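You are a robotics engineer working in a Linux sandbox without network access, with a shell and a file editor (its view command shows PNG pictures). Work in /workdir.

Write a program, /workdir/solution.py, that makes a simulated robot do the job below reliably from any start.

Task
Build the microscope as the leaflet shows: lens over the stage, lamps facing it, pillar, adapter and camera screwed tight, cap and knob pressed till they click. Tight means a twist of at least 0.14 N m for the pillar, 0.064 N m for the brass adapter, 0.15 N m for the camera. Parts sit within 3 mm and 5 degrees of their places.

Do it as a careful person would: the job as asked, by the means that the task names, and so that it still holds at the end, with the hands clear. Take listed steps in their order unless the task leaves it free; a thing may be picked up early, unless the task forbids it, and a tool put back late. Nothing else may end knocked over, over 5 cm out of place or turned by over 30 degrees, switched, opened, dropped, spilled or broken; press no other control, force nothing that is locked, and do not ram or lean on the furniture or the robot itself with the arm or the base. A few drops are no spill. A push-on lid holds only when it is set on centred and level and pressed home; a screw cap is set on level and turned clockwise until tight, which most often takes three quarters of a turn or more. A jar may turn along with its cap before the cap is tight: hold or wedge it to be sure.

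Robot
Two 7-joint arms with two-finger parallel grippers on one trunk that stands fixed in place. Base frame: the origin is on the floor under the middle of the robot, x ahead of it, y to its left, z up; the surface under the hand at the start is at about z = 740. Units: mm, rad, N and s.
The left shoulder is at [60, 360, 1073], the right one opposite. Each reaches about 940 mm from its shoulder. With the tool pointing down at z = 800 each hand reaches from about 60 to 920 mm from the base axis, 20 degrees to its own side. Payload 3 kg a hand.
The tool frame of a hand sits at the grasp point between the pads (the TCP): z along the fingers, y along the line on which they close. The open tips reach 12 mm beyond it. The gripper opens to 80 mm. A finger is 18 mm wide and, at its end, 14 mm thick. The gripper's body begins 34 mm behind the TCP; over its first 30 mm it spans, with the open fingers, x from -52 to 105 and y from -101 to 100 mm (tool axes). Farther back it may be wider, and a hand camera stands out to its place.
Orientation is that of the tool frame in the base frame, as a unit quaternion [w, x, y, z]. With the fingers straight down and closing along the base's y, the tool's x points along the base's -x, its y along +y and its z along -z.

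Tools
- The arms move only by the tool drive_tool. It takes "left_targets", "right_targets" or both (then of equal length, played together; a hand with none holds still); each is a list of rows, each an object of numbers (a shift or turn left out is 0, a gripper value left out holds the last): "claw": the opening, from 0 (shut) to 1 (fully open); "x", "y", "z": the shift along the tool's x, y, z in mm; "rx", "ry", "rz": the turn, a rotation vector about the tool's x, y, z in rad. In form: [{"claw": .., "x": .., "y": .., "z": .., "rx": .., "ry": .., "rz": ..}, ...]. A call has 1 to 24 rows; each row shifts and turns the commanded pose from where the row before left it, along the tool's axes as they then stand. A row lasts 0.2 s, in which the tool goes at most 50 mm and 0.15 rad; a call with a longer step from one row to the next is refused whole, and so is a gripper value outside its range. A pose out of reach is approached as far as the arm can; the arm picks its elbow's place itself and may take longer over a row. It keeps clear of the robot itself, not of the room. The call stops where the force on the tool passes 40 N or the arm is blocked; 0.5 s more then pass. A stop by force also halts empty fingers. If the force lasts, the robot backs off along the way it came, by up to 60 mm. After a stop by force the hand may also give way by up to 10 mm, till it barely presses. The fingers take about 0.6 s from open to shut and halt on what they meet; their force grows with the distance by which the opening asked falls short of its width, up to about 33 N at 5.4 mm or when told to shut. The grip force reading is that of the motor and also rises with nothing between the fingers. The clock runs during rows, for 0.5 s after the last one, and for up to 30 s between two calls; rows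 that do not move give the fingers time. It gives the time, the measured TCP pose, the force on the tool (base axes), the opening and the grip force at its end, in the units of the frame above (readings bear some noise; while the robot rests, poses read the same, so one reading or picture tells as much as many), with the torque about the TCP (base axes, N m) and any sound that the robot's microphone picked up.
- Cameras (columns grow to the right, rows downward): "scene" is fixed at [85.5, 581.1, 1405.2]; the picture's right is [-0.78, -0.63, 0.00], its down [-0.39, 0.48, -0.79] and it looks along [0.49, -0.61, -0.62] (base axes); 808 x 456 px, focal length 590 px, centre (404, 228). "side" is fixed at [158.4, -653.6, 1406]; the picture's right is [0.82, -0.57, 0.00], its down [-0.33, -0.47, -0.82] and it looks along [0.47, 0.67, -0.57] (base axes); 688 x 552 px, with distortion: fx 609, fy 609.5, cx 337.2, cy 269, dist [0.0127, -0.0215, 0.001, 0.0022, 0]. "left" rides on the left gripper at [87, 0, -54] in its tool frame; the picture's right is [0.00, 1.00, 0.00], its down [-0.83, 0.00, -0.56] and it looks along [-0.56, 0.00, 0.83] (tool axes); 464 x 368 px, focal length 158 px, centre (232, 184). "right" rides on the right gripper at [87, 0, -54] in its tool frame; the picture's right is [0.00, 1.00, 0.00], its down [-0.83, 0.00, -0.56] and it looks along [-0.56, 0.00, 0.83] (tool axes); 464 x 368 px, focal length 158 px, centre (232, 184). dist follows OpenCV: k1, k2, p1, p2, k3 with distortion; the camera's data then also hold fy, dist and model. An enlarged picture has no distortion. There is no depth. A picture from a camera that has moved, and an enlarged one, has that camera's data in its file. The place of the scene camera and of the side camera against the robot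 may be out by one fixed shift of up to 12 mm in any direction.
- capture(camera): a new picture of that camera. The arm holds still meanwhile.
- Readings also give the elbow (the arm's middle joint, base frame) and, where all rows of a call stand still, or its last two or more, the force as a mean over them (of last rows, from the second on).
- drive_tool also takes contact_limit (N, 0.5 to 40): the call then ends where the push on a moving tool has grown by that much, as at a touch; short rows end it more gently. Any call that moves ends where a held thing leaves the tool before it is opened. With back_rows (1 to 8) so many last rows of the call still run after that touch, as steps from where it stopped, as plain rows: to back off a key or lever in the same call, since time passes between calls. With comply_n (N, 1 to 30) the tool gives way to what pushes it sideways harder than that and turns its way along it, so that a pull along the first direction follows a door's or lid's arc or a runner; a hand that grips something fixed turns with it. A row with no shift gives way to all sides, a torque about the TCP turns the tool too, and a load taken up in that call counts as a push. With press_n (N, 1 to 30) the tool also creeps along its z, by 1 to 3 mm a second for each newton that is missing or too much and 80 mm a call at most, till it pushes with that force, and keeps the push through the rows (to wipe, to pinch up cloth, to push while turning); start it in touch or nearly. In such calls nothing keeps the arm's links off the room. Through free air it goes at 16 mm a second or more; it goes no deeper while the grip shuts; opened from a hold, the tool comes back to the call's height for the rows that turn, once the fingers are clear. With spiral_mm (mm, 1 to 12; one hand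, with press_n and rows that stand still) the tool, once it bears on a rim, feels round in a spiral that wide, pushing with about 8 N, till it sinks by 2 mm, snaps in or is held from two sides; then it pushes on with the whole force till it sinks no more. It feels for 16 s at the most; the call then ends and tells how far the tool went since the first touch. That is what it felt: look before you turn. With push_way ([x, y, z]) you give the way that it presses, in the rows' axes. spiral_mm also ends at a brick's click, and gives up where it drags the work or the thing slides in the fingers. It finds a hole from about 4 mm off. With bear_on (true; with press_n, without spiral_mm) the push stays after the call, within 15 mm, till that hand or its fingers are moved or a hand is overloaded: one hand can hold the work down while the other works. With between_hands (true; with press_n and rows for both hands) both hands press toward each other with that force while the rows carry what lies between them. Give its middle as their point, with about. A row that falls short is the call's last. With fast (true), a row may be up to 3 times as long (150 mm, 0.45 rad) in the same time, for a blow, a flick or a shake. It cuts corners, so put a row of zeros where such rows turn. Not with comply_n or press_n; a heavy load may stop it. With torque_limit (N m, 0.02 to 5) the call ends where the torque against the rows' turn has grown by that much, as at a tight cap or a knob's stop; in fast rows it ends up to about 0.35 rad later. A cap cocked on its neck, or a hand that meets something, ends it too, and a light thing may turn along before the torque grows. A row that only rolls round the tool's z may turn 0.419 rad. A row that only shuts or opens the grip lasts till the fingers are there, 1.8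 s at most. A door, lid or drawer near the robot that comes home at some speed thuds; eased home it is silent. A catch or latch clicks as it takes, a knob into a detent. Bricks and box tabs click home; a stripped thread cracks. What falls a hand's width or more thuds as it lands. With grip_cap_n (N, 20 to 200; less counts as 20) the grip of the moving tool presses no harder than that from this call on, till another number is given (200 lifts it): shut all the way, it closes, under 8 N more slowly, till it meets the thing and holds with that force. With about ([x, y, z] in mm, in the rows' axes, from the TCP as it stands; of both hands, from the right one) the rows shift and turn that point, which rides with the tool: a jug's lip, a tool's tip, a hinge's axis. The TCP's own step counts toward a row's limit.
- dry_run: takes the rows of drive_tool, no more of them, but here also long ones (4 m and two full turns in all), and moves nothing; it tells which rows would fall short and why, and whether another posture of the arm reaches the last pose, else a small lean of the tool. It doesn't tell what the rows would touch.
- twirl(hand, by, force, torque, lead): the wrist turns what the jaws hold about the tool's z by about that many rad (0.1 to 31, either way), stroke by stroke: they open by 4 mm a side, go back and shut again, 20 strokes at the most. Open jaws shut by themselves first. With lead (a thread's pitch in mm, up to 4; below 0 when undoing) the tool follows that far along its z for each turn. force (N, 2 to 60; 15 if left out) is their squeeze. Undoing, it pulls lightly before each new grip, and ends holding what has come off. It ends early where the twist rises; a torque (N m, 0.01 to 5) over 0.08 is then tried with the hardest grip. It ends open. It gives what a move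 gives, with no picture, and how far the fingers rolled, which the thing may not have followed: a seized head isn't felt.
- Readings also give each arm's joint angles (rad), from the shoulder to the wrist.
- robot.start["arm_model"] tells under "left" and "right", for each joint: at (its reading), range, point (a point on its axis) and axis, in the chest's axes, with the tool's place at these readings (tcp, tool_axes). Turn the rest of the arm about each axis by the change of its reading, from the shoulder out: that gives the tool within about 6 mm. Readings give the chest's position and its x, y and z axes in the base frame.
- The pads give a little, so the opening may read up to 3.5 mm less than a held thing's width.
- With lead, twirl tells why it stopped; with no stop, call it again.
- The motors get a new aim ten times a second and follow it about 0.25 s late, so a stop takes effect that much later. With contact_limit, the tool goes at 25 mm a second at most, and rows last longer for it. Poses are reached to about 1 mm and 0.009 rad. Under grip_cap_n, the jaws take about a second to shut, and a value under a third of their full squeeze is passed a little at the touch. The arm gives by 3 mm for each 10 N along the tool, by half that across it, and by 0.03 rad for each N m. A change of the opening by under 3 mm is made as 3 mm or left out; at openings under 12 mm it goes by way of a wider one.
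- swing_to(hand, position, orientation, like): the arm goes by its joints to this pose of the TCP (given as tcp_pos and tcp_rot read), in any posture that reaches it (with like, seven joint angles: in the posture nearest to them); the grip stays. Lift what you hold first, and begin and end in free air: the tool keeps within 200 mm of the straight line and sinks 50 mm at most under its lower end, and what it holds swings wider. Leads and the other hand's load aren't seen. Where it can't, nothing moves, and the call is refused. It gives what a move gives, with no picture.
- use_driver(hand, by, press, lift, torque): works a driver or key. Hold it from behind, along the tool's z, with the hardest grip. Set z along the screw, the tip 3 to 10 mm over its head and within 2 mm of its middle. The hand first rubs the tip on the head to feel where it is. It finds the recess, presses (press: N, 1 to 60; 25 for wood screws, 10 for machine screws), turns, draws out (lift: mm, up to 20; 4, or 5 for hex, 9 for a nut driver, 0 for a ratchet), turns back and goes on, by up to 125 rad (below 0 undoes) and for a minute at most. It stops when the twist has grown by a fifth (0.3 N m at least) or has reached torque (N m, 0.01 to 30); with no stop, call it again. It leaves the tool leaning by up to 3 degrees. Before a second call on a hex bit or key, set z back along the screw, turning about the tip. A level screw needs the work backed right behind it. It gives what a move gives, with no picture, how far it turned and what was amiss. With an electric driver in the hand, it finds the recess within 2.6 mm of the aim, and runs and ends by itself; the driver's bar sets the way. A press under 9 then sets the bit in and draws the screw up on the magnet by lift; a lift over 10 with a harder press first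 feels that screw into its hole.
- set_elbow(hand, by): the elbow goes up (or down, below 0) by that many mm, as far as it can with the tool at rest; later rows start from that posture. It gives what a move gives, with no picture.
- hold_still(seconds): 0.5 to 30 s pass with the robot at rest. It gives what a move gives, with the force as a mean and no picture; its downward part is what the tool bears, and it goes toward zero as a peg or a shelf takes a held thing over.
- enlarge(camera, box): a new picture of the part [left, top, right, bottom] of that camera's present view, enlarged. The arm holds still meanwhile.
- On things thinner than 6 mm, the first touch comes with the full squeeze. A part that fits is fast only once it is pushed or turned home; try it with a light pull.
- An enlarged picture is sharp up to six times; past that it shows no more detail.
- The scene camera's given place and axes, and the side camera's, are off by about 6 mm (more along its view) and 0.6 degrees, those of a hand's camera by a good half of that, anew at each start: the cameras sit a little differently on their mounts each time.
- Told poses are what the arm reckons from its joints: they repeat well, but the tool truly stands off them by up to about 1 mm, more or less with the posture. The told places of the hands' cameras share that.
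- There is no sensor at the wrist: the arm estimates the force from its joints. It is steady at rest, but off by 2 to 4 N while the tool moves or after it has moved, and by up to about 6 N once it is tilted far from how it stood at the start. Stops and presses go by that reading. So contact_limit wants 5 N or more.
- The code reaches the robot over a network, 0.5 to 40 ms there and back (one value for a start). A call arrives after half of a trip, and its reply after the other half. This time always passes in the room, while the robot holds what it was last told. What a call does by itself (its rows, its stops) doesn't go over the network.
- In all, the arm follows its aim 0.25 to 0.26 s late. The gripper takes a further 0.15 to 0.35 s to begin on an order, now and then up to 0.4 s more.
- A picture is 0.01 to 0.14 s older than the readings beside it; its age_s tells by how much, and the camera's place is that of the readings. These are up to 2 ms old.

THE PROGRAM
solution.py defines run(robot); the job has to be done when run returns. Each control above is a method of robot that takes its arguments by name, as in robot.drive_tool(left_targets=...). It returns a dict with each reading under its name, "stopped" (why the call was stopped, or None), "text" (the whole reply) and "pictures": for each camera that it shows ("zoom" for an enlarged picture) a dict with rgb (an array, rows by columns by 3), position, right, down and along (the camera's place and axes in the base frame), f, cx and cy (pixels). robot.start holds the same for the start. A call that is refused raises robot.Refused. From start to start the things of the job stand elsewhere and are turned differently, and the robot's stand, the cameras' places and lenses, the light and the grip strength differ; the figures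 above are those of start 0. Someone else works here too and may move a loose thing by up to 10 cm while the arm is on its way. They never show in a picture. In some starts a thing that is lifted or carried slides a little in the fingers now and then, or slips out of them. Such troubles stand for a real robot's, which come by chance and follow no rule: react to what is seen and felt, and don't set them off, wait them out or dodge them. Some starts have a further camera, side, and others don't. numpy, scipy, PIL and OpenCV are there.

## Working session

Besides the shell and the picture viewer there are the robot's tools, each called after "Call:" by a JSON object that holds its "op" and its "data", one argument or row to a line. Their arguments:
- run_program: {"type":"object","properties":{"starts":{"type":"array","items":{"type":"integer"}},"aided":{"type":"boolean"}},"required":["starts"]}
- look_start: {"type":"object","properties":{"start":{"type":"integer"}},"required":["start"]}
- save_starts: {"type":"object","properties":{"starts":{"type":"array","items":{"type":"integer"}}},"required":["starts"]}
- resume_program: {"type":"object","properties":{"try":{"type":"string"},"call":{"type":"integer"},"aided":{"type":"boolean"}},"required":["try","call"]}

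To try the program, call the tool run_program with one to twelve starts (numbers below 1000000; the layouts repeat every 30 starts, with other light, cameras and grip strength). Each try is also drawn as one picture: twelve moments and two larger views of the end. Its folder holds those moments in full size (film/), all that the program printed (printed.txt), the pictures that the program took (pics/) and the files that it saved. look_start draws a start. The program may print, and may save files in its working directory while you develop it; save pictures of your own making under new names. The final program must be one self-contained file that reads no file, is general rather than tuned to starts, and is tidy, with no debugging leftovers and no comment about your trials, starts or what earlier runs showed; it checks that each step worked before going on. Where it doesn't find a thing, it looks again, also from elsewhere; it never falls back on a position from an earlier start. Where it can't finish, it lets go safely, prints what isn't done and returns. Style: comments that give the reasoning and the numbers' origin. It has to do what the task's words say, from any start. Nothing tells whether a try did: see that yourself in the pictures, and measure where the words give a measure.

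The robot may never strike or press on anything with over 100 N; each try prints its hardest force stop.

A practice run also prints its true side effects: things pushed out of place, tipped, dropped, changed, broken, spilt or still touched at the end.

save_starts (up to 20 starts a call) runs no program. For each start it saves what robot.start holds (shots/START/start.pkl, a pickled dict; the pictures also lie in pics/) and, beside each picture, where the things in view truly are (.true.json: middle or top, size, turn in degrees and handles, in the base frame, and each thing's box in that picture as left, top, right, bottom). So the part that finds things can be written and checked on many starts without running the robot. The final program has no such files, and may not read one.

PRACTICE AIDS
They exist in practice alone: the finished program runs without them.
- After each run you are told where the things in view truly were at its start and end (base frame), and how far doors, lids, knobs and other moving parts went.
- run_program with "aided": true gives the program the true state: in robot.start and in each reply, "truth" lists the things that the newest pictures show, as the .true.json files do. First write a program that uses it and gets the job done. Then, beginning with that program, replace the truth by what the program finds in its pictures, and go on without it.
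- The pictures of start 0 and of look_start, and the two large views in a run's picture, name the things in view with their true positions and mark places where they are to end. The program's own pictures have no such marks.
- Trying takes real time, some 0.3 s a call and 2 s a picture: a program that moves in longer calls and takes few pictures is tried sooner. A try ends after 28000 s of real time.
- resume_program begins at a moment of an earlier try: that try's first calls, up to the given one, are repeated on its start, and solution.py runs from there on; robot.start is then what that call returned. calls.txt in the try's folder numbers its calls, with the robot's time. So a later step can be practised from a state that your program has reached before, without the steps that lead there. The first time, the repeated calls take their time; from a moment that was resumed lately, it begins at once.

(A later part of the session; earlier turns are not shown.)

Call:
{"op": "run_program", "data": {
  "starts": [301,304,306,308,309,310,312,313,314,315,316,317]
}}

```text
start 301: the program ran to its end; ended at 1920 s after 1413 calls; force stops 1, the hardest at 40 N; side effects: none; picture: runs/057_start301/film.png
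truly, at the start (base frame, mm): stage disc middle [443.0, 225.0, 761.0], turned -90.0 degrees; lamp middle [377.0, -46.0, 754.0], turned -127.0 degrees; lamp middle [683.0, -186.0, 757.0], turned 105.0 degrees; height sleeve middle [657.0, 329.0, 783.0], turned -23.0 degrees; focus arm middle [529.0, 300.0, 765.0], turned -90.0 degrees; zoom lens middle [750.0, 24.0, 773.0], turned 24.0 degrees; dimmer knob middle [514.0, 375.0, 756.0], turned -165.0 degrees; pillar middle [643.0, 215.0, 837.0], turned -90.0 degrees; pillar cap middle [402.0, -216.0, 755.0], turned -155.0 degrees; brass adapter middle [708.0, -243.0, 758.0], turned 173.0 degrees; camera middle [570.0, -43.0, 771.0], turned 34.0 degrees; microscope foot middle [558.0, 85.0, 764.0], turned -90.0 degrees; microscope work board middle [543.0, 85.0, 751.0], turned -90.0 degrees; white charging lead middle [667.0, -310.0, 742.0]; small flat plug middle [766.0, -284.0, 744.0], turned -90.0 degrees; wide plug middle [767.0, -336.0, 744.0], turned -90.0 degrees
truly, at the end (base frame, mm): stage disc middle [534.0, 85.0, 765.0], turned -129.0 degrees; lamp middle [534.0, 137.0, 796.0], turned -90.0 degrees; lamp middle [534.0, 33.0, 796.0], turned 90.0 degrees; height sleeve middle [625.0, 85.0, 803.0], turned -16.0 degrees; focus arm middle [576.0, 85.0, 854.0], turned -90.0 degrees; zoom lens middle [534.0, 85.0, 833.0], turned -104.0 degrees; dimmer knob middle [486.0, 139.0, 775.0], turned 0.0 degrees; pillar middle [624.0, 85.0, 857.0], turned -14.0 degrees; pillar cap middle [624.0, 85.0, 945.0], turned -149.0 degrees; brass adapter middle [533.0, 85.0, 882.0], turned -61.0 degrees; camera middle [532.0, 85.0, 917.0], turned 158.0 degrees
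The disc is 0.3 mm aside, 0.8 mm above and 0.1 degrees off its seat.
The lamp is 0.3 mm aside, 0.4 mm above and 0.4 degrees off its seat.
The lamp is 0.5 mm aside, 0.5 mm above and 0.7 degrees off its seat.
The knob is 0.4 mm aside, 0.6 mm above and 0.9 degrees off its seat.
The pillar is 0.3 mm aside, -0.1 mm above and 0.0 degrees off its seat.
The sleeve is 0.5 mm aside, 0.2 mm above and 0.1 degrees off its seat.
The focus arm is 0.3 mm aside, 0.5 mm above and 1.6 degrees off its seat.
The cap is 0.4 mm aside, -0.3 mm above and 0.1 degrees off its seat.
The lens is 0.2 mm aside, 0.3 mm above and 0.5 degrees off its seat.
The adapter is 0.2 mm aside, 0.4 mm above and 0.3 degrees off its seat.
The camera is 0.4 mm aside, -1.1 mm above and 1.7 degrees off its seat.
The camera is 0.4 mm aside, -0.9 mm above and 1.1 degrees off its seat.
The lamp is 0.4 mm aside, 0.2 mm above and 1.0 degrees off its seat.
The lamp is 0.3 mm aside, 0.4 mm above and 0.6 degrees off its seat.
The camera is 0.4 mm aside, -0.8 mm above and 0.8 degrees off its seat.
The microscope is built.

start 304: the program ran to its end; ended at 2272 s after 1645 calls; force stops 4, the hardest at 40 N; side effects: none; picture: runs/057_start304/film.png
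truly, at the start (base frame, mm): stage disc middle [443.0, 125.0, 761.0], turned -90.0 degrees; lamp middle [479.0, -132.0, 757.0], turned 17.0 degrees; lamp middle [408.0, -301.0, 757.0], turned 7.0 degrees; height sleeve middle [711.0, 196.0, 775.0], turned 135.0 degrees; focus arm middle [557.0, 236.0, 765.0], turned 21.0 degrees; zoom lens middle [744.0, -146.0, 763.0], turned -91.0 degrees; dimmer knob middle [413.0, 255.0, 756.0], turned 31.0 degrees; pillar middle [643.0, 115.0, 837.0], turned -90.0 degrees; pillar cap middle [616.0, -315.0, 755.0], turned 170.0 degrees; brass adapter middle [643.0, -220.0, 766.0], turned -90.0 degrees; camera middle [396.0, -43.0, 771.0], turned -140.0 degrees; microscope foot middle [558.0, -15.0, 764.0], turned -90.0 degrees; microscope work board middle [543.0, -15.0, 751.0], turned -90.0 degrees; white charging lead middle [667.0, -410.0, 742.0]; small flat plug middle [766.0, -384.0, 744.0], turned -90.0 degrees
truly, at the end (base frame, mm): stage disc middle [534.0, -14.0, 765.0], turned -134.0 degrees; lamp middle [534.0, 38.0, 796.0], turned -90.0 degrees; lamp middle [534.0, -67.0, 796.0], turned 90.0 degrees; height sleeve middle [625.0, -15.0, 803.0], turned 89.0 degrees; focus arm middle [576.0, -14.0, 854.0], turned -91.0 degrees; zoom lens middle [535.0, -14.0, 833.0], turned -67.0 degrees; dimmer knob middle [487.0, 40.0, 775.0], turned -146.0 degrees; pillar middle [624.0, -15.0, 857.0], turned -20.0 degrees; pillar cap middle [624.0, -15.0, 945.0], turned 167.0 degrees; brass adapter middle [533.0, -14.0, 882.0], turned -96.0 degrees; camera middle [532.0, -14.0, 917.0], turned 75.0 degrees
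The disc is 0.7 mm aside, 1.4 mm above and 2.4 degrees off its seat.
The lamp is 0.5 mm aside, 0.8 mm above and 1.6 degrees off its seat.
The lamp is 0.4 mm aside, 1.0 mm above and 0.9 degrees off its seat.
The knob is 0.8 mm aside, 0.6 mm above and 0.4 degrees off its seat.
The pillar is 0.4 mm aside, -0.2 mm above and 0.1 degrees off its seat.
The sleeve is 0.3 mm aside, -0.1 mm above and 0.2 degrees off its seat.
The focus arm is 0.5 mm aside, 0.8 mm above and 1.7 degrees off its seat.
The cap is 0.2 mm aside, -0.2 mm above and 0.8 degrees off its seat.
Trouble: the lens slipped out of the right hand.
Trouble: it doesn't show how the lens lies in the fingers.
The lens is 0.4 mm aside, 0.3 mm above and 0.4 degrees off its seat.
The adapter is 0.3 mm aside, 0.2 mm above and 0.5 degrees off its seat.
The camera is 0.7 mm aside, -1.3 mm above and 2.2 degrees off its seat.
Trouble: the lens is not over the stage.
The camera is 0.3 mm aside, -0.8 mm above and 0.8 degrees off its seat.
The camera is 0.4 mm aside, -0.7 mm above and 1.0 degrees off its seat.
The lamp is 0.4 mm aside, 0.5 mm above and 0.9 degrees off its seat.
The lamp is 0.3 mm aside, 0.2 mm above and 1.1 degrees off its seat.
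The camera is 0.2 mm aside, -0.7 mm above and 0.2 degrees off its seat.
The microscope is built.

start 306: the program ran to its end; ended at 2076 s after 1484 calls; force stops 5, the hardest at 40 N; side effects: none; picture: runs/057_start306/film.png
truly, at the start (base frame, mm): stage disc middle [493.0, 75.0, 761.0], turned -90.0 degrees; lamp middle [438.0, 35.0, 757.0], turned 88.0 degrees; lamp middle [780.0, -345.0, 748.0], turned -10.0 degrees; height sleeve middle [690.0, 199.0, 783.0], turned 141.0 degrees; focus arm middle [579.0, 150.0, 765.0], turned -90.0 degrees; zoom lens middle [647.0, -195.0, 784.0], turned 29.0 degrees; dimmer knob middle [493.0, 243.0, 756.0], turned -23.0 degrees; pillar middle [693.0, 65.0, 837.0], turned -90.0 degrees; pillar cap middle [435.0, -303.0, 752.0], turned -82.0 degrees; brass adapter middle [673.0, -311.0, 766.0], turned -113.0 degrees; camera middle [574.0, -217.0, 771.0], turned -90.0 degrees; microscope foot middle [608.0, -65.0, 764.0], turned -90.0 degrees; microscope work board middle [593.0, -65.0, 751.0], turned -90.0 degrees; white charging lead middle [717.0, -460.0, 742.0]
truly, at the end (base frame, mm): stage disc middle [583.0, -64.0, 765.0], turned -48.0 degrees; lamp middle [583.0, -12.0, 796.0], turned -91.0 degrees; lamp middle [583.0, -117.0, 796.0], turned 90.0 degrees; height sleeve middle [674.0, -64.0, 803.0], turned 139.0 degrees; focus arm middle [625.0, -65.0, 854.0], turned -90.0 degrees; zoom lens middle [584.0, -65.0, 833.0], turned 7.0 degrees; dimmer knob middle [536.0, -10.0, 775.0], turned 142.0 degrees; pillar middle [673.0, -65.0, 857.0], turned -21.0 degrees; pillar cap middle [673.0, -65.0, 945.0], turned -38.0 degrees; brass adapter middle [583.0, -65.0, 882.0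], turned -56.0 degrees; camera middle [581.0, -65.0, 917.0], turned 52.0 degrees
The disc is 0.1 mm aside, 1.3 mm above and 0.4 degrees off its seat.
The lamp is 0.7 mm aside, 0.0 mm above and 0.6 degrees off its seat.
The lamp is 0.4 mm aside, 1.7 mm above and 0.8 degrees off its seat.
The knob is 0.5 mm aside, 1.0 mm above and 1.0 degrees off its seat.
The pillar is 0.3 mm aside, 0.1 mm above and 0.1 degrees off its seat.
The sleeve is 0.2 mm aside, -0.1 mm above and 0.1 degrees off its seat.
The focus arm is 0.4 mm aside, 0.7 mm above and 1.5 degrees off its seat.
The cap is 0.2 mm aside, -1.5 mm above and 0.6 degrees off its seat.
The lens is 0.7 mm aside, -0.5 mm above and 0.4 degrees off its seat.
The adapter is 0.2 mm aside, 0.3 mm above and 0.4 degrees off its seat.
Trouble: the right hand ran into something.
The camera is 0.2 mm aside, -0.2 mm above and 1.9 degrees off its seat.
The camera is 0.2 mm aside, -1.7 mm above and 0.8 degrees off its seat.
Trouble: the lens is not over the stage.
The camera is 0.3 mm aside, -0.3 mm above and 0.9 degrees off its seat.
The lamp is 0.2 mm aside, -0.0 mm above and 1.0 degrees off its seat.
The lamp is 0.1 mm aside, 0.1 mm above and 0.4 degrees off its seat.
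The camera is 0.2 mm aside, -0.4 mm above and 0.6 degrees off its seat.
The microscope is built.

start 308: the program ran to its end; ended at 2126 s after 1543 calls; force stops 6, the hardest at 40 N; side effects: none; picture: runs/057_start308/film.png
truly, at the start (base frame, mm): stage disc middle [443.0, 275.0, 761.0], turned -90.0 degrees; lamp middle [629.0, -17.0, 757.0], turned -37.0 degrees; lamp middle [617.0, -97.0, 757.0], turned 87.0 degrees; height sleeve middle [678.0, 336.0, 783.0], turned 44.0 degrees; focus arm middle [529.0, 350.0, 765.0], turned -90.0 degrees; zoom lens middle [748.0, 50.0, 763.0], turned 102.0 degrees; dimmer knob middle [508.0, 425.0, 756.0], turned -10.0 degrees; pillar middle [643.0, 265.0, 837.0], turned -90.0 degrees; pillar cap middle [734.0, -170.0, 747.0], turned -46.0 degrees; brass adapter middle [760.0, -96.0, 758.0], turned -14.0 degrees; camera middle [394.0, 77.0, 771.0], turned 30.0 degrees; white charging lead middle [667.0, -508.0, 742.0]; black charging lead middle [667.0, -384.0, 742.0]
truly, at the end (base frame, mm): stage disc middle [536.0, 134.0, 765.0], turned -51.0 degrees; lamp middle [536.0, 187.0, 796.0], turned -90.0 degrees; lamp middle [536.0, 83.0, 796.0], turned 89.0 degrees; height sleeve middle [626.0, 135.0, 803.0], turned 9.0 degrees; focus arm middle [578.0, 135.0, 854.0], turned -91.0 degrees; zoom lens middle [536.0, 136.0, 833.0], turned 167.0 degrees; dimmer knob middle [488.0, 189.0, 775.0], turned 155.0 degrees; pillar middle [626.0, 134.0, 857.0], turned -12.0 degrees; pillar cap middle [626.0, 134.0, 945.0], turned -50.0 degrees; brass adapter middle [535.0, 136.0, 882.0], turned 170.0 degrees; camera middle [534.0, 136.0, 917.0], turned -112.0 degrees
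The disc is 0.4 mm aside, 0.7 mm above and 0.1 degrees off its seat.
The lamp is 0.5 mm aside, 0.5 mm above and 0.7 degrees off its seat.
The lamp is 0.4 mm aside, 0.5 mm above and 0.8 degrees off its seat.
The knob is 0.7 mm aside, 0.1 mm above and 0.7 degrees off its seat.
The pillar is 0.2 mm aside, -0.5 mm above and 0.1 degrees off its seat.
The sleeve is 0.6 mm aside, -0.0 mm above and 0.1 degrees off its seat.
Trouble: the focus arm is not where it was.
The focus arm is 0.1 mm aside, 0.8 mm above and 1.5 degrees off its seat.
The cap is 0.1 mm aside, -0.2 mm above and 0.4 degrees off its seat.
The lens is 0.4 mm aside, 0.1 mm above and 0.2 degrees off its seat.
The adapter is 0.0 mm aside, 0.2 mm above and 0.3 degrees off its seat.
The camera is 0.2 mm aside, -1.0 mm above and 0.8 degrees off its seat.
The camera is 0.2 mm aside, -1.1 mm above and 0.6 degrees off its seat.
Trouble: the lens is not over the stage.
The camera is 0.2 mm aside, -0.9 mm above and 0.9 degrees off its seat.
The lamp is 0.4 mm aside, 0.1 mm above and 1.5 degrees off its seat.
The lamp is 0.6 mm aside, 0.1 mm above and 1.3 degrees off its seat.
The camera is 0.2 mm aside, -0.8 mm above and 1.0 degrees off its seat.
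The microscope is built.

start 309: the program ran to its end; ended at 1979 s after 1472 calls; force stops 5, the hardest at 40 N; side effects: none; picture: runs/057_start309/film.png
truly, at the start (base frame, mm): stage disc middle [493.0, 125.0, 761.0], turned -90.0 degrees; lamp middle [471.0, 54.0, 757.0], turned 58.0 degrees; lamp middle [506.0, -230.0, 780.0], turned 0.0 degrees; height sleeve middle [799.0, 238.0, 757.0], turned 86.0 degrees; focus arm middle [579.0, 200.0, 765.0], turned -90.0 degrees; zoom lens middle [464.0, -55.0, 784.0], turned 25.0 degrees; dimmer knob middle [599.0, 257.0, 756.0], turned -108.0 degrees; pillar middle [693.0, 115.0, 837.0], turned -90.0 degrees; pillar cap middle [695.0, -334.0, 752.0], turned -63.0 degrees; brass adapter middle [784.0, -330.0, 758.0], turned 168.0 degrees; camera middle [716.0, -183.0, 771.0], turned 64.0 degrees; white charging lead middle [717.0, -410.0, 742.0]; microscope foot middle [608.0, -15.0, 764.0], turned -90.0 degrees; microscope work board middle [593.0, -15.0, 751.0], turned -90.0 degrees; small flat plug middle [816.0, -384.0, 744.0], turned -90.0 degrees; microscope leaflet middle [867.0, -27.0, 873.0], turned -89.0 degrees
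truly, at the end (base frame, mm): stage disc middle [583.0, -15.0, 765.0], turned -39.0 degrees; lamp middle [583.0, 38.0, 796.0], turned -90.0 degrees; lamp middle [583.0, -67.0, 796.0], turned 90.0 degrees; height sleeve middle [673.0, -15.0, 803.0], turned -137.0 degrees; focus arm middle [625.0, -14.0, 854.0], turned -91.0 degrees; zoom lens middle [584.0, -13.0, 833.0], turned -21.0 degrees; dimmer knob middle [535.0, 40.0, 775.0], turned 142.0 degrees; pillar middle [673.0, -15.0, 857.0], turned -20.0 degrees; pillar cap middle [673.0, -15.0, 945.0], turned -166.0 degrees; brass adapter middle [582.0, -14.0, 882.0], turned 157.0 degrees; camera middle [581.0, -14.0, 917.0], turned -14.0 degrees
The disc is 0.5 mm aside, 1.0 mm above and 0.2 degrees off its seat.
The lamp is 0.4 mm aside, 0.5 mm above and 0.6 degrees off its seat.
The lamp is 0.4 mm aside, 0.6 mm above and 1.2 degrees off its seat.
The knob is 0.7 mm aside, 0.4 mm above and 1.3 degrees off its seat.
The pillar is 0.1 mm aside, -0.1 mm above and 0.1 degrees off its seat.
The sleeve is 0.3 mm aside, -0.1 mm above and 0.1 degrees off its seat.
The focus arm is 0.2 mm aside, 0.8 mm above and 1.9 degrees off its seat.
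Trouble: the cap slipped out of the right hand.
The cap is 0.1 mm aside, -0.6 mm above and 0.2 degrees off its seat.
The lens is 0.4 mm aside, 0.0 mm above and 0.3 degrees off its seat.
The adapter is 0.2 mm aside, 0.6 mm above and 0.4 degrees off its seat.
The camera is 0.4 mm aside, -1.3 mm above and 0.3 degrees off its seat.
The camera is 0.6 mm aside, -0.8 mm above and 1.8 degrees off its seat.
Trouble: the lens is not over the stage.
The camera is 0.3 mm aside, -0.8 mm above and 0.1 degrees off its seat.
The lamp is 0.2 mm aside, 0.4 mm above and 1.0 degrees off its seat.
The lamp is 0.2 mm aside, 0.2 mm above and 0.9 degrees off its seat.
The camera is 0.3 mm aside, -1.0 mm above and 0.2 degrees off its seat.
The microscope is built.

start 310: the program ran to its end; ended at 2317 s after 1659 calls; force stops 2, the hardest at 40 N; side effects: none; picture: runs/057_start310/film.png
truly, at the start (base frame, mm): stage disc middle [493.0, 75.0, 761.0], turned -90.0 degrees; lamp middle [759.0, -39.0, 749.0], turned 175.0 degrees; lamp middle [694.0, -394.0, 770.0], turned 59.0 degrees; height sleeve middle [652.0, 140.0, 783.0], turned 104.0 degrees; focus arm middle [464.0, 185.0, 765.0], turned 53.0 degrees; zoom lens middle [737.0, -192.0, 784.0], turned -7.0 degrees; dimmer knob middle [699.0, 241.0, 756.0], turned 44.0 degrees; pillar middle [693.0, 65.0, 837.0], turned -90.0 degrees; pillar cap middle [457.0, -345.0, 755.0], turned 139.0 degrees; brass adapter middle [787.0, -364.0, 758.0], turned -76.0 degrees; camera middle [445.0, -162.0, 771.0], turned -44.0 degrees; microscope foot middle [608.0, -65.0, 764.0], turned -90.0 degrees; microscope work board middle [593.0, -65.0, 751.0], turned -90.0 degrees; microscope leaflet middle [935.0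, -24.0, 873.0], turned -98.0 degrees; white charging lead middle [717.0, -460.0, 742.0]
truly, at the end (base frame, mm): stage disc middle [583.0, -65.0, 765.0], turned -75.0 degrees; lamp middle [583.0, -12.0, 796.0], turned -90.0 degrees; lamp middle [583.0, -117.0, 796.0], turned 90.0 degrees; height sleeve middle [673.0, -64.0, 803.0], turned 113.0 degrees; focus arm middle [624.0, -64.0, 854.0], turned -91.0 degrees; zoom lens middle [583.0, -64.0, 833.0], turned 34.0 degrees; dimmer knob middle [535.0, -10.0, 775.0], turned -161.0 degrees; pillar middle [673.0, -64.0, 857.0], turned -18.0 degrees; pillar cap middle [673.0, -64.0, 945.0], turned 134.0 degrees; brass adapter middle [582.0, -64.0, 882.0], turned 33.0 degrees; camera middle [581.0, -64.0, 917.0], turned -115.0 degrees
The disc is 0.4 mm aside, 1.2 mm above and 0.4 degrees off its seat.
The lamp is 0.3 mm aside, 1.1 mm above and 1.3 degrees off its seat.
The lamp is 0.7 mm aside, 0.9 mm above and 1.6 degrees off its seat.
The knob is 0.7 mm aside, 0.9 mm above and 0.6 degrees off its seat.
The pillar is 0.6 mm aside, -0.2 mm above and 0.1 degrees off its seat.
The sleeve is 0.4 mm aside, 0.5 mm above and 0.2 degrees off its seat.
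The focus arm is 0.3 mm aside, 1.1 mm above and 1.6 degrees off its seat.
Trouble: the lens is not over the stage.
The focus arm is 0.3 mm aside, 0.7 mm above and 1.5 degrees off its seat.
The cap is 0.2 mm aside, -0.5 mm above and 0.6 degrees off its seat.
Trouble: the lens slipped out of the right hand.
The lens is 0.5 mm aside, -0.2 mm above and 0.5 degrees off its seat.
The adapter is 0.2 mm aside, 0.6 mm above and 0.3 degrees off its seat.
The camera is 0.5 mm aside, -1.2 mm above and 0.6 degrees off its seat.
Trouble: the lens is not over the stage.
The camera is 0.4 mm aside, -0.8 mm above and 1.2 degrees off its seat.
The camera is 0.4 mm aside, -0.6 mm above and 1.4 degrees off its seat.
Trouble: the lens is not over the stage.
The camera is 0.5 mm aside, -1.1 mm above and 2.4 degrees off its seat.
The lamp is 0.4 mm aside, 0.0 mm above and 1.0 degrees off its seat.
The lamp is 0.3 mm aside, 0.4 mm above and 0.1 degrees off its seat.
The camera is 0.3 mm aside, -0.5 mm above and 1.3 degrees off its seat.
The microscope is built.

start 312: the program ran to its end; ended at 2168 s after 1592 calls; force stops 3, the hardest at 40 N; side effects: none; picture: runs/057_start312/film.png
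truly, at the start (base frame, mm): stage disc middle [543.0, 125.0, 761.0], turned -90.0 degrees; lamp middle [492.0, -164.0, 757.0], turned -159.0 degrees; lamp middle [509.0, -324.0, 758.0], turned 9.0 degrees; height sleeve middle [869.0, 217.0, 775.0], turned -123.0 degrees; focus arm middle [626.0, 289.0, 765.0], turned -176.0 degrees; zoom lens middle [512.0, -40.0, 784.0], turned -131.0 degrees; dimmer knob middle [498.0, 268.0, 756.0], turned 65.0 degrees; pillar middle [743.0, 115.0, 837.0], turned -90.0 degrees; pillar cap middle [813.0, -299.0, 747.0], turned 129.0 degrees; brass adapter middle [809.0, -234.0, 762.0], turned -85.0 degrees; camera middle [625.0, -152.0, 771.0], turned 29.0 degrees; microscope foot middle [658.0, -15.0, 764.0], turned -90.0 degrees; microscope work board middle [643.0, -15.0, 751.0], turned -90.0 degrees; white charging lead middle [767.0, -410.0, 742.0]
truly, at the end (base frame, mm): stage disc middle [635.0, -15.0, 765.0], turned -135.0 degrees; lamp middle [635.0, 37.0, 796.0], turned -90.0 degrees; lamp middle [634.0, -67.0, 796.0], turned 91.0 degrees; height sleeve middle [725.0, -15.0, 803.0], turned -149.0 degrees; focus arm middle [676.0, -15.0, 854.0], turned -91.0 degrees; zoom lens middle [636.0, -15.0, 833.0], turned -121.0 degrees; dimmer knob middle [587.0, 40.0, 775.0], turned -107.0 degrees; pillar middle [725.0, -15.0, 857.0], turned -28.0 degrees; pillar cap middle [725.0, -15.0, 945.0], turned 135.0 degrees; brass adapter middle [634.0, -14.0, 882.0], turned -19.0 degrees; camera middle [633.0, -14.0, 917.0], turned -117.0 degrees
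The disc is 0.7 mm aside, 0.7 mm above and 0.1 degrees off its seat.
The lamp is 0.8 mm aside, 0.1 mm above and 3.5 degrees off its seat.
The lamp is 1.8 mm aside, 0.6 mm above and 4.4 degrees off its seat.
The knob is 0.8 mm aside, 0.3 mm above and 1.0 degrees off its seat.
The pillar is 0.2 mm aside, -0.2 mm above and 0.0 degrees off its seat.
The sleeve is 0.3 mm aside, -0.2 mm above and 0.0 degrees off its seat.
The focus arm is 0.2 mm aside, 0.8 mm above and 1.9 degrees off its seat.
Trouble: the lens is not over the stage.
The focus arm is 0.1 mm aside, 0.7 mm above and 1.5 degrees off its seat.
The cap is 0.1 mm aside, -0.4 mm above and 0.4 degrees off its seat.
The lens is 0.3 mm aside, 0.1 mm above and 0.4 degrees off its seat.
The adapter is 0.2 mm aside, 0.0 mm above and 0.3 degrees off its seat.
Trouble: the camera is not where it was.
The camera is 0.2 mm aside, -1.6 mm above and 0.7 degrees off its seat.
Trouble: the lens is not over the stage.
The camera is 0.3 mm aside, -1.9 mm above and 2.2 degrees off its seat.
The camera is 0.3 mm aside, -1.2 mm above and 0.3 degrees off its seat.
Trouble: the lens is not over the stage.
The camera is 0.4 mm aside, -1.5 mm above and 2.5 degrees off its seat.
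The lamp is 0.3 mm aside, 0.0 mm above and 0.6 degrees off its seat.
The lamp is 0.3 mm aside, -0.2 mm above and 0.3 degrees off its seat.
The camera is 0.3 mm aside, -0.7 mm above and 1.0 degrees off its seat.
The microscope is built.

start 313: the program ran to its end; ended at 2120 s after 1553 calls; force stops 2, the hardest at 40 N; side effects: none; picture: runs/057_start313/film.png
truly, at the start (base frame, mm): stage disc middle [493.0, 175.0, 761.0], turned -90.0 degrees; lamp middle [757.0, -77.0, 753.0], turned -70.0 degrees; lamp middle [688.0, -244.0, 757.0], turned 65.0 degrees; height sleeve middle [775.0, 268.0, 775.0], turned -82.0 degrees; focus arm middle [627.0, 275.0, 765.0], turned 110.0 degrees; zoom lens middle [640.0, -89.0, 784.0], turned 123.0 degrees; dimmer knob middle [446.0, 255.0, 756.0], turned 154.0 degrees; pillar middle [693.0, 165.0, 837.0], turned -90.0 degrees; pillar cap middle [779.0, -268.0, 747.0], turned 19.0 degrees; brass adapter middle [698.0, -198.0, 766.0], turned -102.0 degrees; camera middle [547.0, -119.0, 771.0], turned -27.0 degrees; microscope foot middle [608.0, 35.0, 764.0], turned -90.0 degrees; microscope work board middle [593.0, 35.0, 751.0], turned -90.0 degrees; white charging lead middle [717.0, -360.0, 742.0]
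truly, at the end (base frame, mm): stage disc middle [583.0, 35.0, 765.0], turned -136.0 degrees; lamp middle [583.0, 87.0, 796.0], turned -90.0 degrees; lamp middle [583.0, -17.0, 796.0], turned 90.0 degrees; height sleeve middle [674.0, 36.0, 803.0], turned -123.0 degrees; focus arm middle [625.0, 35.0, 854.0], turned -90.0 degrees; zoom lens middle [584.0, 35.0, 833.0], turned 100.0 degrees; dimmer knob middle [536.0, 89.0, 775.0], turned -36.0 degrees; pillar middle [674.0, 35.0, 857.0], turned -10.0 degrees; pillar cap middle [673.0, 35.0, 945.0], turned 25.0 degrees; brass adapter middle [583.0, 35.0, 882.0], turned -84.0 degrees; camera middle [582.0, 35.0, 917.0], turned 110.0 degrees
The disc is 0.4 mm aside, 0.9 mm above and 0.1 degrees off its seat.
The lamp is 0.5 mm aside, 0.8 mm above and 1.6 degrees off its seat.
Trouble: the lamp does not show in its place.
Trouble: the lamp does not show in its place.
The lamp is 0.1 mm aside, 0.2 mm above and 2.5 degrees off its seat.
The knob is 0.6 mm aside, 0.5 mm above and 1.3 degrees off its seat.
The pillar is 0.2 mm aside, 0.3 mm above and 0.1 degrees off its seat.
The sleeve is 0.4 mm aside, 0.2 mm above and 0.1 degrees off its seat.
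The focus arm is 0.2 mm aside, 0.6 mm above and 1.6 degrees off its seat.
The cap is 0.2 mm aside, -1.1 mm above and 0.2 degrees off its seat.
The lens is 0.5 mm aside, 0.2 mm above and 0.4 degrees off its seat.
The adapter is 0.2 mm aside, 0.2 mm above and 0.5 degrees off its seat.
The camera is 0.1 mm aside, -0.8 mm above and 0.7 degrees off its seat.
The camera is 0.2 mm aside, -0.5 mm above and 0.7 degrees off its seat.
The lamp is 0.2 mm aside, 0.2 mm above and 0.7 degrees off its seat.
The lamp is 0.3 mm aside, 0.3 mm above and 0.8 degrees off its seat.
The camera is 0.2 mm aside, -0.7 mm above and 0.5 degrees off its seat.
The microscope is built.

start 314: the program ran to its end; ended at 2063 s after 1473 calls; force stops 0; side effects: none; picture: runs/057_start314/film.png
truly, at the start (base frame, mm): stage disc middle [493.0, 125.0, 761.0], turned -90.0 degrees; lamp middle [547.0, -158.0, 757.0], turned 64.0 degrees; lamp middle [471.0, -245.0, 757.0], turned 11.0 degrees; height sleeve middle [793.0, 263.0, 758.0], turned 91.0 degrees; focus arm middle [516.0, 276.0, 765.0], turned 10.0 degrees; zoom lens middle [718.0, -152.0, 784.0], turned -11.0 degrees; dimmer knob middle [630.0, 256.0, 756.0], turned -43.0 degrees; pillar middle [693.0, 115.0, 837.0], turned -90.0 degrees; pillar cap middle [748.0, -275.0, 753.0], turned -175.0 degrees; brass adapter middle [677.0, -313.0, 766.0], turned 106.0 degrees; camera middle [467.0, -65.0, 771.0], turned 117.0 degrees; microscope foot middle [608.0, -15.0, 764.0], turned -90.0 degrees; microscope work board middle [593.0, -15.0, 751.0], turned -90.0 degrees; white charging lead middle [717.0, -410.0, 742.0]
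truly, at the end (base frame, mm): stage disc middle [584.0, -14.0, 765.0], turned -131.0 degrees; lamp middle [584.0, 38.0, 796.0], turned -90.0 degrees; lamp middle [584.0, -66.0, 796.0], turned 90.0 degrees; height sleeve middle [675.0, -14.0, 803.0], turned 60.0 degrees; focus arm middle [626.0, -14.0, 854.0], turned -90.0 degrees; zoom lens middle [585.0, -14.0, 833.0], turned 44.0 degrees; dimmer knob middle [536.0, 40.0, 775.0], turned 130.0 degrees; pillar middle [674.0, -14.0, 857.0], turned -20.0 degrees; pillar cap middle [674.0, -14.0, 945.0], turned -174.0 degrees; brass adapter middle [584.0, -14.0, 882.0], turned -122.0 degrees; camera middle [582.0, -15.0, 917.0], turned -5.0 degrees
The disc is 0.5 mm aside, 0.9 mm above and 0.1 degrees off its seat.
The lamp is 0.6 mm aside, 0.6 mm above and 2.0 degrees off its seat.
The lamp is 0.4 mm aside, 1.2 mm above and 0.7 degrees off its seat.
Trouble: the knob is not where it was.
The knob is 0.6 mm aside, 0.5 mm above and 0.5 degrees off its seat.
The pillar is 0.1 mm aside, -0.1 mm above and 0.0 degrees off its seat.
Trouble: the sleeve slipped out of the left hand.
The sleeve is 0.3 mm aside, -0.2 mm above and 0.1 degrees off its seat.
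The focus arm is 0.3 mm aside, 0.9 mm above and 1.5 degrees off its seat.
The cap is 0.3 mm aside, -1.1 mm above and 0.1 degrees off its seat.
The lens is 0.4 mm aside, 0.0 mm above and 0.2 degrees off its seat.
The adapter is 0.3 mm aside, 0.4 mm above and 0.5 degrees off its seat.
The camera is 0.4 mm aside, -1.4 mm above and 1.3 degrees off its seat.
The camera is 0.4 mm aside, -1.2 mm above and 0.7 degrees off its seat.
The lamp is 0.5 mm aside, 0.7 mm above and 0.8 degrees off its seat.
The lamp is 0.4 mm aside, 0.1 mm above and 0.6 degrees off its seat.
The camera is 0.3 mm aside, -1.1 mm above and 1.1 degrees off its seat.
The microscope is built.

start 315: the program ran to its end; ended at 2010 s after 1456 calls; force stops 2, the hardest at 40 N; side effects: none; picture: runs/057_start315/film.png
truly, at the start (base frame, mm): stage disc middle [393.0, 175.0, 761.0], turned -90.0 degrees; lamp middle [327.0, 113.0, 753.0], turned -163.0 degrees; lamp middle [338.0, -202.0, 770.0], turned -34.0 degrees; height sleeve middle [641.0, 319.0, 783.0], turned -105.0 degrees; focus arm middle [530.0, 364.0, 763.0], turned -173.0 degrees; zoom lens middle [352.0, -26.0, 784.0], turned 83.0 degrees; dimmer knob middle [417.0, 284.0, 756.0], turned -89.0 degrees; pillar middle [593.0, 165.0, 837.0], turned -90.0 degrees; pillar cap middle [596.0, -201.0, 755.0], turned -93.0 degrees; brass adapter middle [595.0, -288.0, 762.0], turned -76.0 degrees; camera middle [611.0, -134.0, 771.0], turned 115.0 degrees; microscope leaflet middle [817.0, 135.0, 873.0], turned -91.0 degrees; small flat plug middle [716.0, -334.0, 744.0], turned -90.0 degrees; white charging lead middle [617.0, -360.0, 742.0]; wide plug middle [717.0, -386.0, 744.0], turned -90.0 degrees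; microscope foot middle [508.0, 35.0, 764.0], turned -90.0 degrees
truly, at the end (base frame, mm): stage disc middle [483.0, 36.0, 765.0], turned -140.0 degrees; lamp middle [482.0, 88.0, 796.0], turned -90.0 degrees; lamp middle [482.0, -16.0, 796.0], turned 90.0 degrees; height sleeve middle [572.0, 36.0, 803.0], turned -136.0 degrees; focus arm middle [524.0, 36.0, 854.0], turned -90.0 degrees; zoom lens middle [483.0, 35.0, 833.0], turned 41.0 degrees; dimmer knob middle [434.0, 90.0, 775.0], turned 71.0 degrees; pillar middle [572.0, 36.0, 857.0], turned -20.0 degrees; pillar cap middle [572.0, 36.0, 945.0], turned -137.0 degrees; brass adapter middle [481.0, 35.0, 882.0], turned -36.0 degrees; camera middle [480.0, 35.0, 917.0], turned 1.0 degrees
The disc is 0.6 mm aside, 1.0 mm above and 0.2 degrees off its seat.
The lamp is 1.8 mm aside, -0.3 mm above and 4.0 degrees off its seat.
The lamp is 0.6 mm aside, -0.2 mm above and 2.1 degrees off its seat.
The knob is 0.7 mm aside, 0.8 mm above and 0.6 degrees off its seat.
The pillar is 0.2 mm aside, -0.2 mm above and 0.1 degrees off its seat.
The sleeve is 0.2 mm aside, -0.3 mm above and 0.2 degrees off its seat.
The focus arm is 0.3 mm aside, 0.8 mm above and 1.3 degrees off its seat.
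The cap is 0.2 mm aside, -1.1 mm above and 0.2 degrees off its seat.
The lens is 0.6 mm aside, -0.5 mm above and 0.4 degrees off its seat.
The adapter is 0.3 mm aside, 0.5 mm above and 0.6 degrees off its seat.
The camera is 0.3 mm aside, -0.3 mm above and 0.7 degrees off its seat.
Trouble: the lens is not over the stage.
The camera is 0.6 mm aside, -1.2 mm above and 2.5 degrees off its seat.
The camera is 0.3 mm aside, -0.7 mm above and 0.9 degrees off its seat.
Trouble: the lens is not over the stage.
The camera is 0.4 mm aside, -1.6 mm above and 1.9 degrees off its seat.
The lamp is 0.5 mm aside, -0.3 mm above and 0.6 degrees off its seat.
The lamp is 0.6 mm aside, -0.7 mm above and 1.7 degrees off its seat.
The camera is 0.3 mm aside, -1.2 mm above and 2.0 degrees off its seat.
The microscope is built.

start 316: the program ran to its end; ended at 2051 s after 1516 calls; force stops 2, the hardest at 40 N; side effects: none; picture: runs/057_start316/film.png
truly, at the start (base frame, mm): stage disc middle [493.0, 175.0, 761.0], turned -90.0 degrees; lamp middle [461.0, 38.0, 757.0], turned 74.0 degrees; lamp middle [436.0, -191.0, 770.0], turned 54.0 degrees; height sleeve middle [777.0, 266.0, 775.0], turned -40.0 degrees; focus arm middle [579.0, 250.0, 765.0], turned -90.0 degrees; zoom lens middle [688.0, -116.0, 784.0], turned 85.0 degrees; dimmer knob middle [469.0, 362.0, 751.0], turned -1.0 degrees; pillar middle [693.0, 165.0, 837.0], turned -90.0 degrees; pillar cap middle [670.0, -198.0, 755.0], turned 158.0 degrees; brass adapter middle [781.0, -227.0, 757.0], turned -97.0 degrees; camera middle [550.0, -91.0, 771.0], turned -46.0 degrees; white charging lead middle [717.0, -360.0, 742.0]; small flat plug middle [816.0, -334.0, 744.0], turned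 -90.0 degrees; microscope foot middle [608.0, 35.0, 764.0], turned -90.0 degrees; microscope work board middle [593.0, 35.0, 751.0], turned -90.0 degrees; wide plug middle [817.0, -386.0, 744.0], turned -90.0 degrees
truly, at the end (base frame, mm): stage disc middle [585.0, 34.0, 765.0], turned -45.0 degrees; lamp middle [585.0, 87.0, 796.0], turned -90.0 degrees; lamp middle [585.0, -18.0, 796.0], turned 90.0 degrees; height sleeve middle [675.0, 34.0, 803.0], turned -65.0 degrees; focus arm middle [626.0, 35.0, 854.0], turned -91.0 degrees; zoom lens middle [585.0, 35.0, 833.0], turned 108.0 degrees; dimmer knob middle [537.0, 89.0, 775.0], turned 91.0 degrees; pillar middle [675.0, 35.0, 857.0], turned -10.0 degrees; pillar cap middle [675.0, 35.0, 945.0], turned -136.0 degrees; brass adapter middle [584.0, 35.0, 882.0], turned -135.0 degrees; camera middle [583.0, 35.0, 917.0], turned 172.0 degrees
The disc is 0.6 mm aside, 0.8 mm above and 1.4 degrees off its seat.
The lamp is 0.6 mm aside, 0.5 mm above and 0.6 degrees off its seat.
The lamp is 0.3 mm aside, 0.4 mm above and 0.5 degrees off its seat.
Trouble: the knob slipped out of the left hand.
The knob is 0.8 mm aside, 0.7 mm above and 1.5 degrees off its seat.
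The pillar is 0.2 mm aside, 0.2 mm above and 0.0 degrees off its seat.
The sleeve is 0.5 mm aside, -0.1 mm above and 0.1 degrees off its seat.
The focus arm is 0.1 mm aside, 0.8 mm above and 1.5 degrees off its seat.
The cap is 0.2 mm aside, -0.8 mm above and 0.2 degrees off its seat.
Trouble: the lens slipped out of the right hand.
The lens is 0.4 mm aside, 0.0 mm above and 0.3 degrees off its seat.
The adapter is 0.3 mm aside, 0.3 mm above and 0.5 degrees off its seat.
The camera is 0.5 mm aside, -0.6 mm above and 1.1 degrees off its seat.
The camera is 0.6 mm aside, -0.4 mm above and 0.7 degrees off its seat.
Trouble: the lens is not over the stage.
The camera is 0.2 mm aside, -0.4 mm above and 0.6 degrees off its seat.
The lamp is 0.1 mm aside, 0.6 mm above and 1.4 degrees off its seat.
The lamp is 0.1 mm aside, 0.0 mm above and 0.9 degrees off its seat.
The camera is 0.3 mm aside, -0.4 mm above and 0.8 degrees off its seat.
The microscope is built.

start 317: the program ran to its end; ended at 1932 s after 1376 calls; force stops 0; side effects: none; picture: runs/057_start317/film.png
truly, at the start (base frame, mm): stage disc middle [493.0, 175.0, 761.0], turned -90.0 degrees; lamp middle [419.0, -85.0, 751.0], turned -77.0 degrees; lamp middle [751.0, -166.0, 770.0], turned 96.0 degrees; height sleeve middle [653.0, 227.0, 783.0], turned -63.0 degrees; focus arm middle [627.0, 306.0, 765.0], turned -85.0 degrees; zoom lens middle [460.0, 40.0, 784.0], turned 157.0 degrees; dimmer knob middle [527.0, 299.0, 756.0], turned 148.0 degrees; pillar middle [693.0, 165.0, 837.0], turned -90.0 degrees; pillar cap middle [719.0, -295.0, 747.0], turned 70.0 degrees; brass adapter middle [673.0, -182.0, 766.0], turned -96.0 degrees; camera middle [613.0, -99.0, 771.0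], turned 51.0 degrees; white charging lead middle [717.0, -360.0, 742.0]; microscope foot middle [608.0, 35.0, 764.0], turned -90.0 degrees; microscope work board middle [593.0, 35.0, 751.0], turned -90.0 degrees; black charging lead middle [717.0, -484.0, 742.0]; small flat plug middle [816.0, -334.0, 744.0], turned -90.0 degrees
truly, at the end (base frame, mm): stage disc middle [585.0, 35.0, 765.0], turned -64.0 degrees; lamp middle [585.0, 88.0, 796.0], turned -89.0 degrees; lamp middle [584.0, -17.0, 796.0], turned 90.0 degrees; height sleeve middle [675.0, 35.0, 803.0], turned -147.0 degrees; focus arm middle [626.0, 36.0, 854.0], turned -91.0 degrees; zoom lens middle [585.0, 36.0, 833.0], turned -91.0 degrees; dimmer knob middle [536.0, 89.0, 775.0], turned -52.0 degrees; pillar middle [674.0, 36.0, 857.0], turned -10.0 degrees; pillar cap middle [674.0, 36.0, 945.0], turned -16.0 degrees; brass adapter middle [584.0, 37.0, 882.0], turned 65.0 degrees; camera middle [583.0, 37.0, 917.0], turned -7.0 degrees
The disc is 0.5 mm aside, 0.8 mm above and 0.2 degrees off its seat.
The lamp is 0.5 mm aside, 0.3 mm above and 0.6 degrees off its seat.
The lamp is 0.4 mm aside, 0.7 mm above and 0.7 degrees off its seat.
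The knob is 0.8 mm aside, 0.3 mm above and 1.3 degrees off its seat.
The pillar is 0.2 mm aside, -0.3 mm above and 0.1 degrees off its seat.
The sleeve is 0.4 mm aside, 0.1 mm above and 0.1 degrees off its seat.
The focus arm is 0.4 mm aside, 0.8 mm above and 1.4 degrees off its seat.
Trouble: the lens is not over the stage.
The focus arm is 0.3 mm aside, 0.8 mm above and 1.4 degrees off its seat.
The cap is 0.1 mm aside, -0.1 mm above and 0.6 degrees off its seat.
The lens is 0.4 mm aside, 0.1 mm above and 0.3 degrees off its seat.
The adapter is 0.2 mm aside, 0.6 mm above and 0.5 degrees off its seat.
The camera is 0.3 mm aside, -0.8 mm above and 0.8 degrees off its seat.
The camera is 0.4 mm aside, -1.4 mm above and 0.6 degrees off its seat.
The lamp is 0.2 mm aside, 0.5 mm above and 0.6 degrees off its seat.
The lamp is 0.2 mm aside, 0.2 mm above and 1.2 degrees off its seat.
The camera is 0.4 mm aside, -1.1 mm above and 0.4 degrees off its seat.
The microscope is built.
```

```bash
cd /workdir && ls runs/057_start308/film | tail -4; python3 - <<'EOF'
from PIL import Image
import glob
ims=[Image.open(f).convert('RGB').crop((120,700,520,960)) for f in sorted(glob.glob('/workdir/runs/057_*/film.png'))]
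W=Image.new('RGB',(1600,780))
for i,im in enumerate(ims): W.paste(im,(400*(i%4),260*(i//4)))
W.save('/tmp/ends.png')
EOF
```

```text
08_1131s.png
09_1469s.png
10_1808s.png
11_2126s.png
```

View /tmp/ends.png

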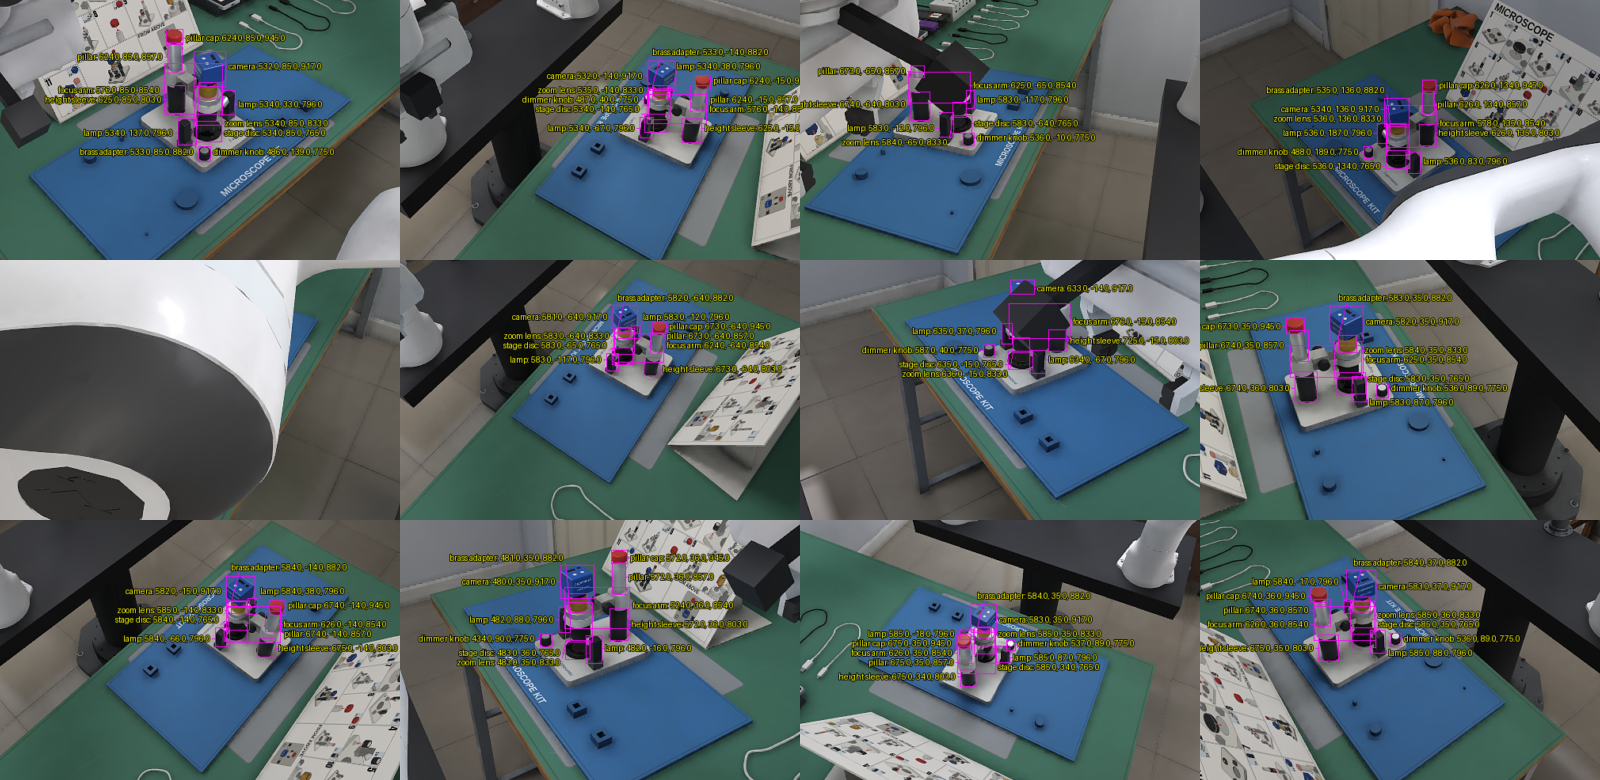

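```bash
cd /workdir; cmp final.py solution.py
```

```text
(no output)
```

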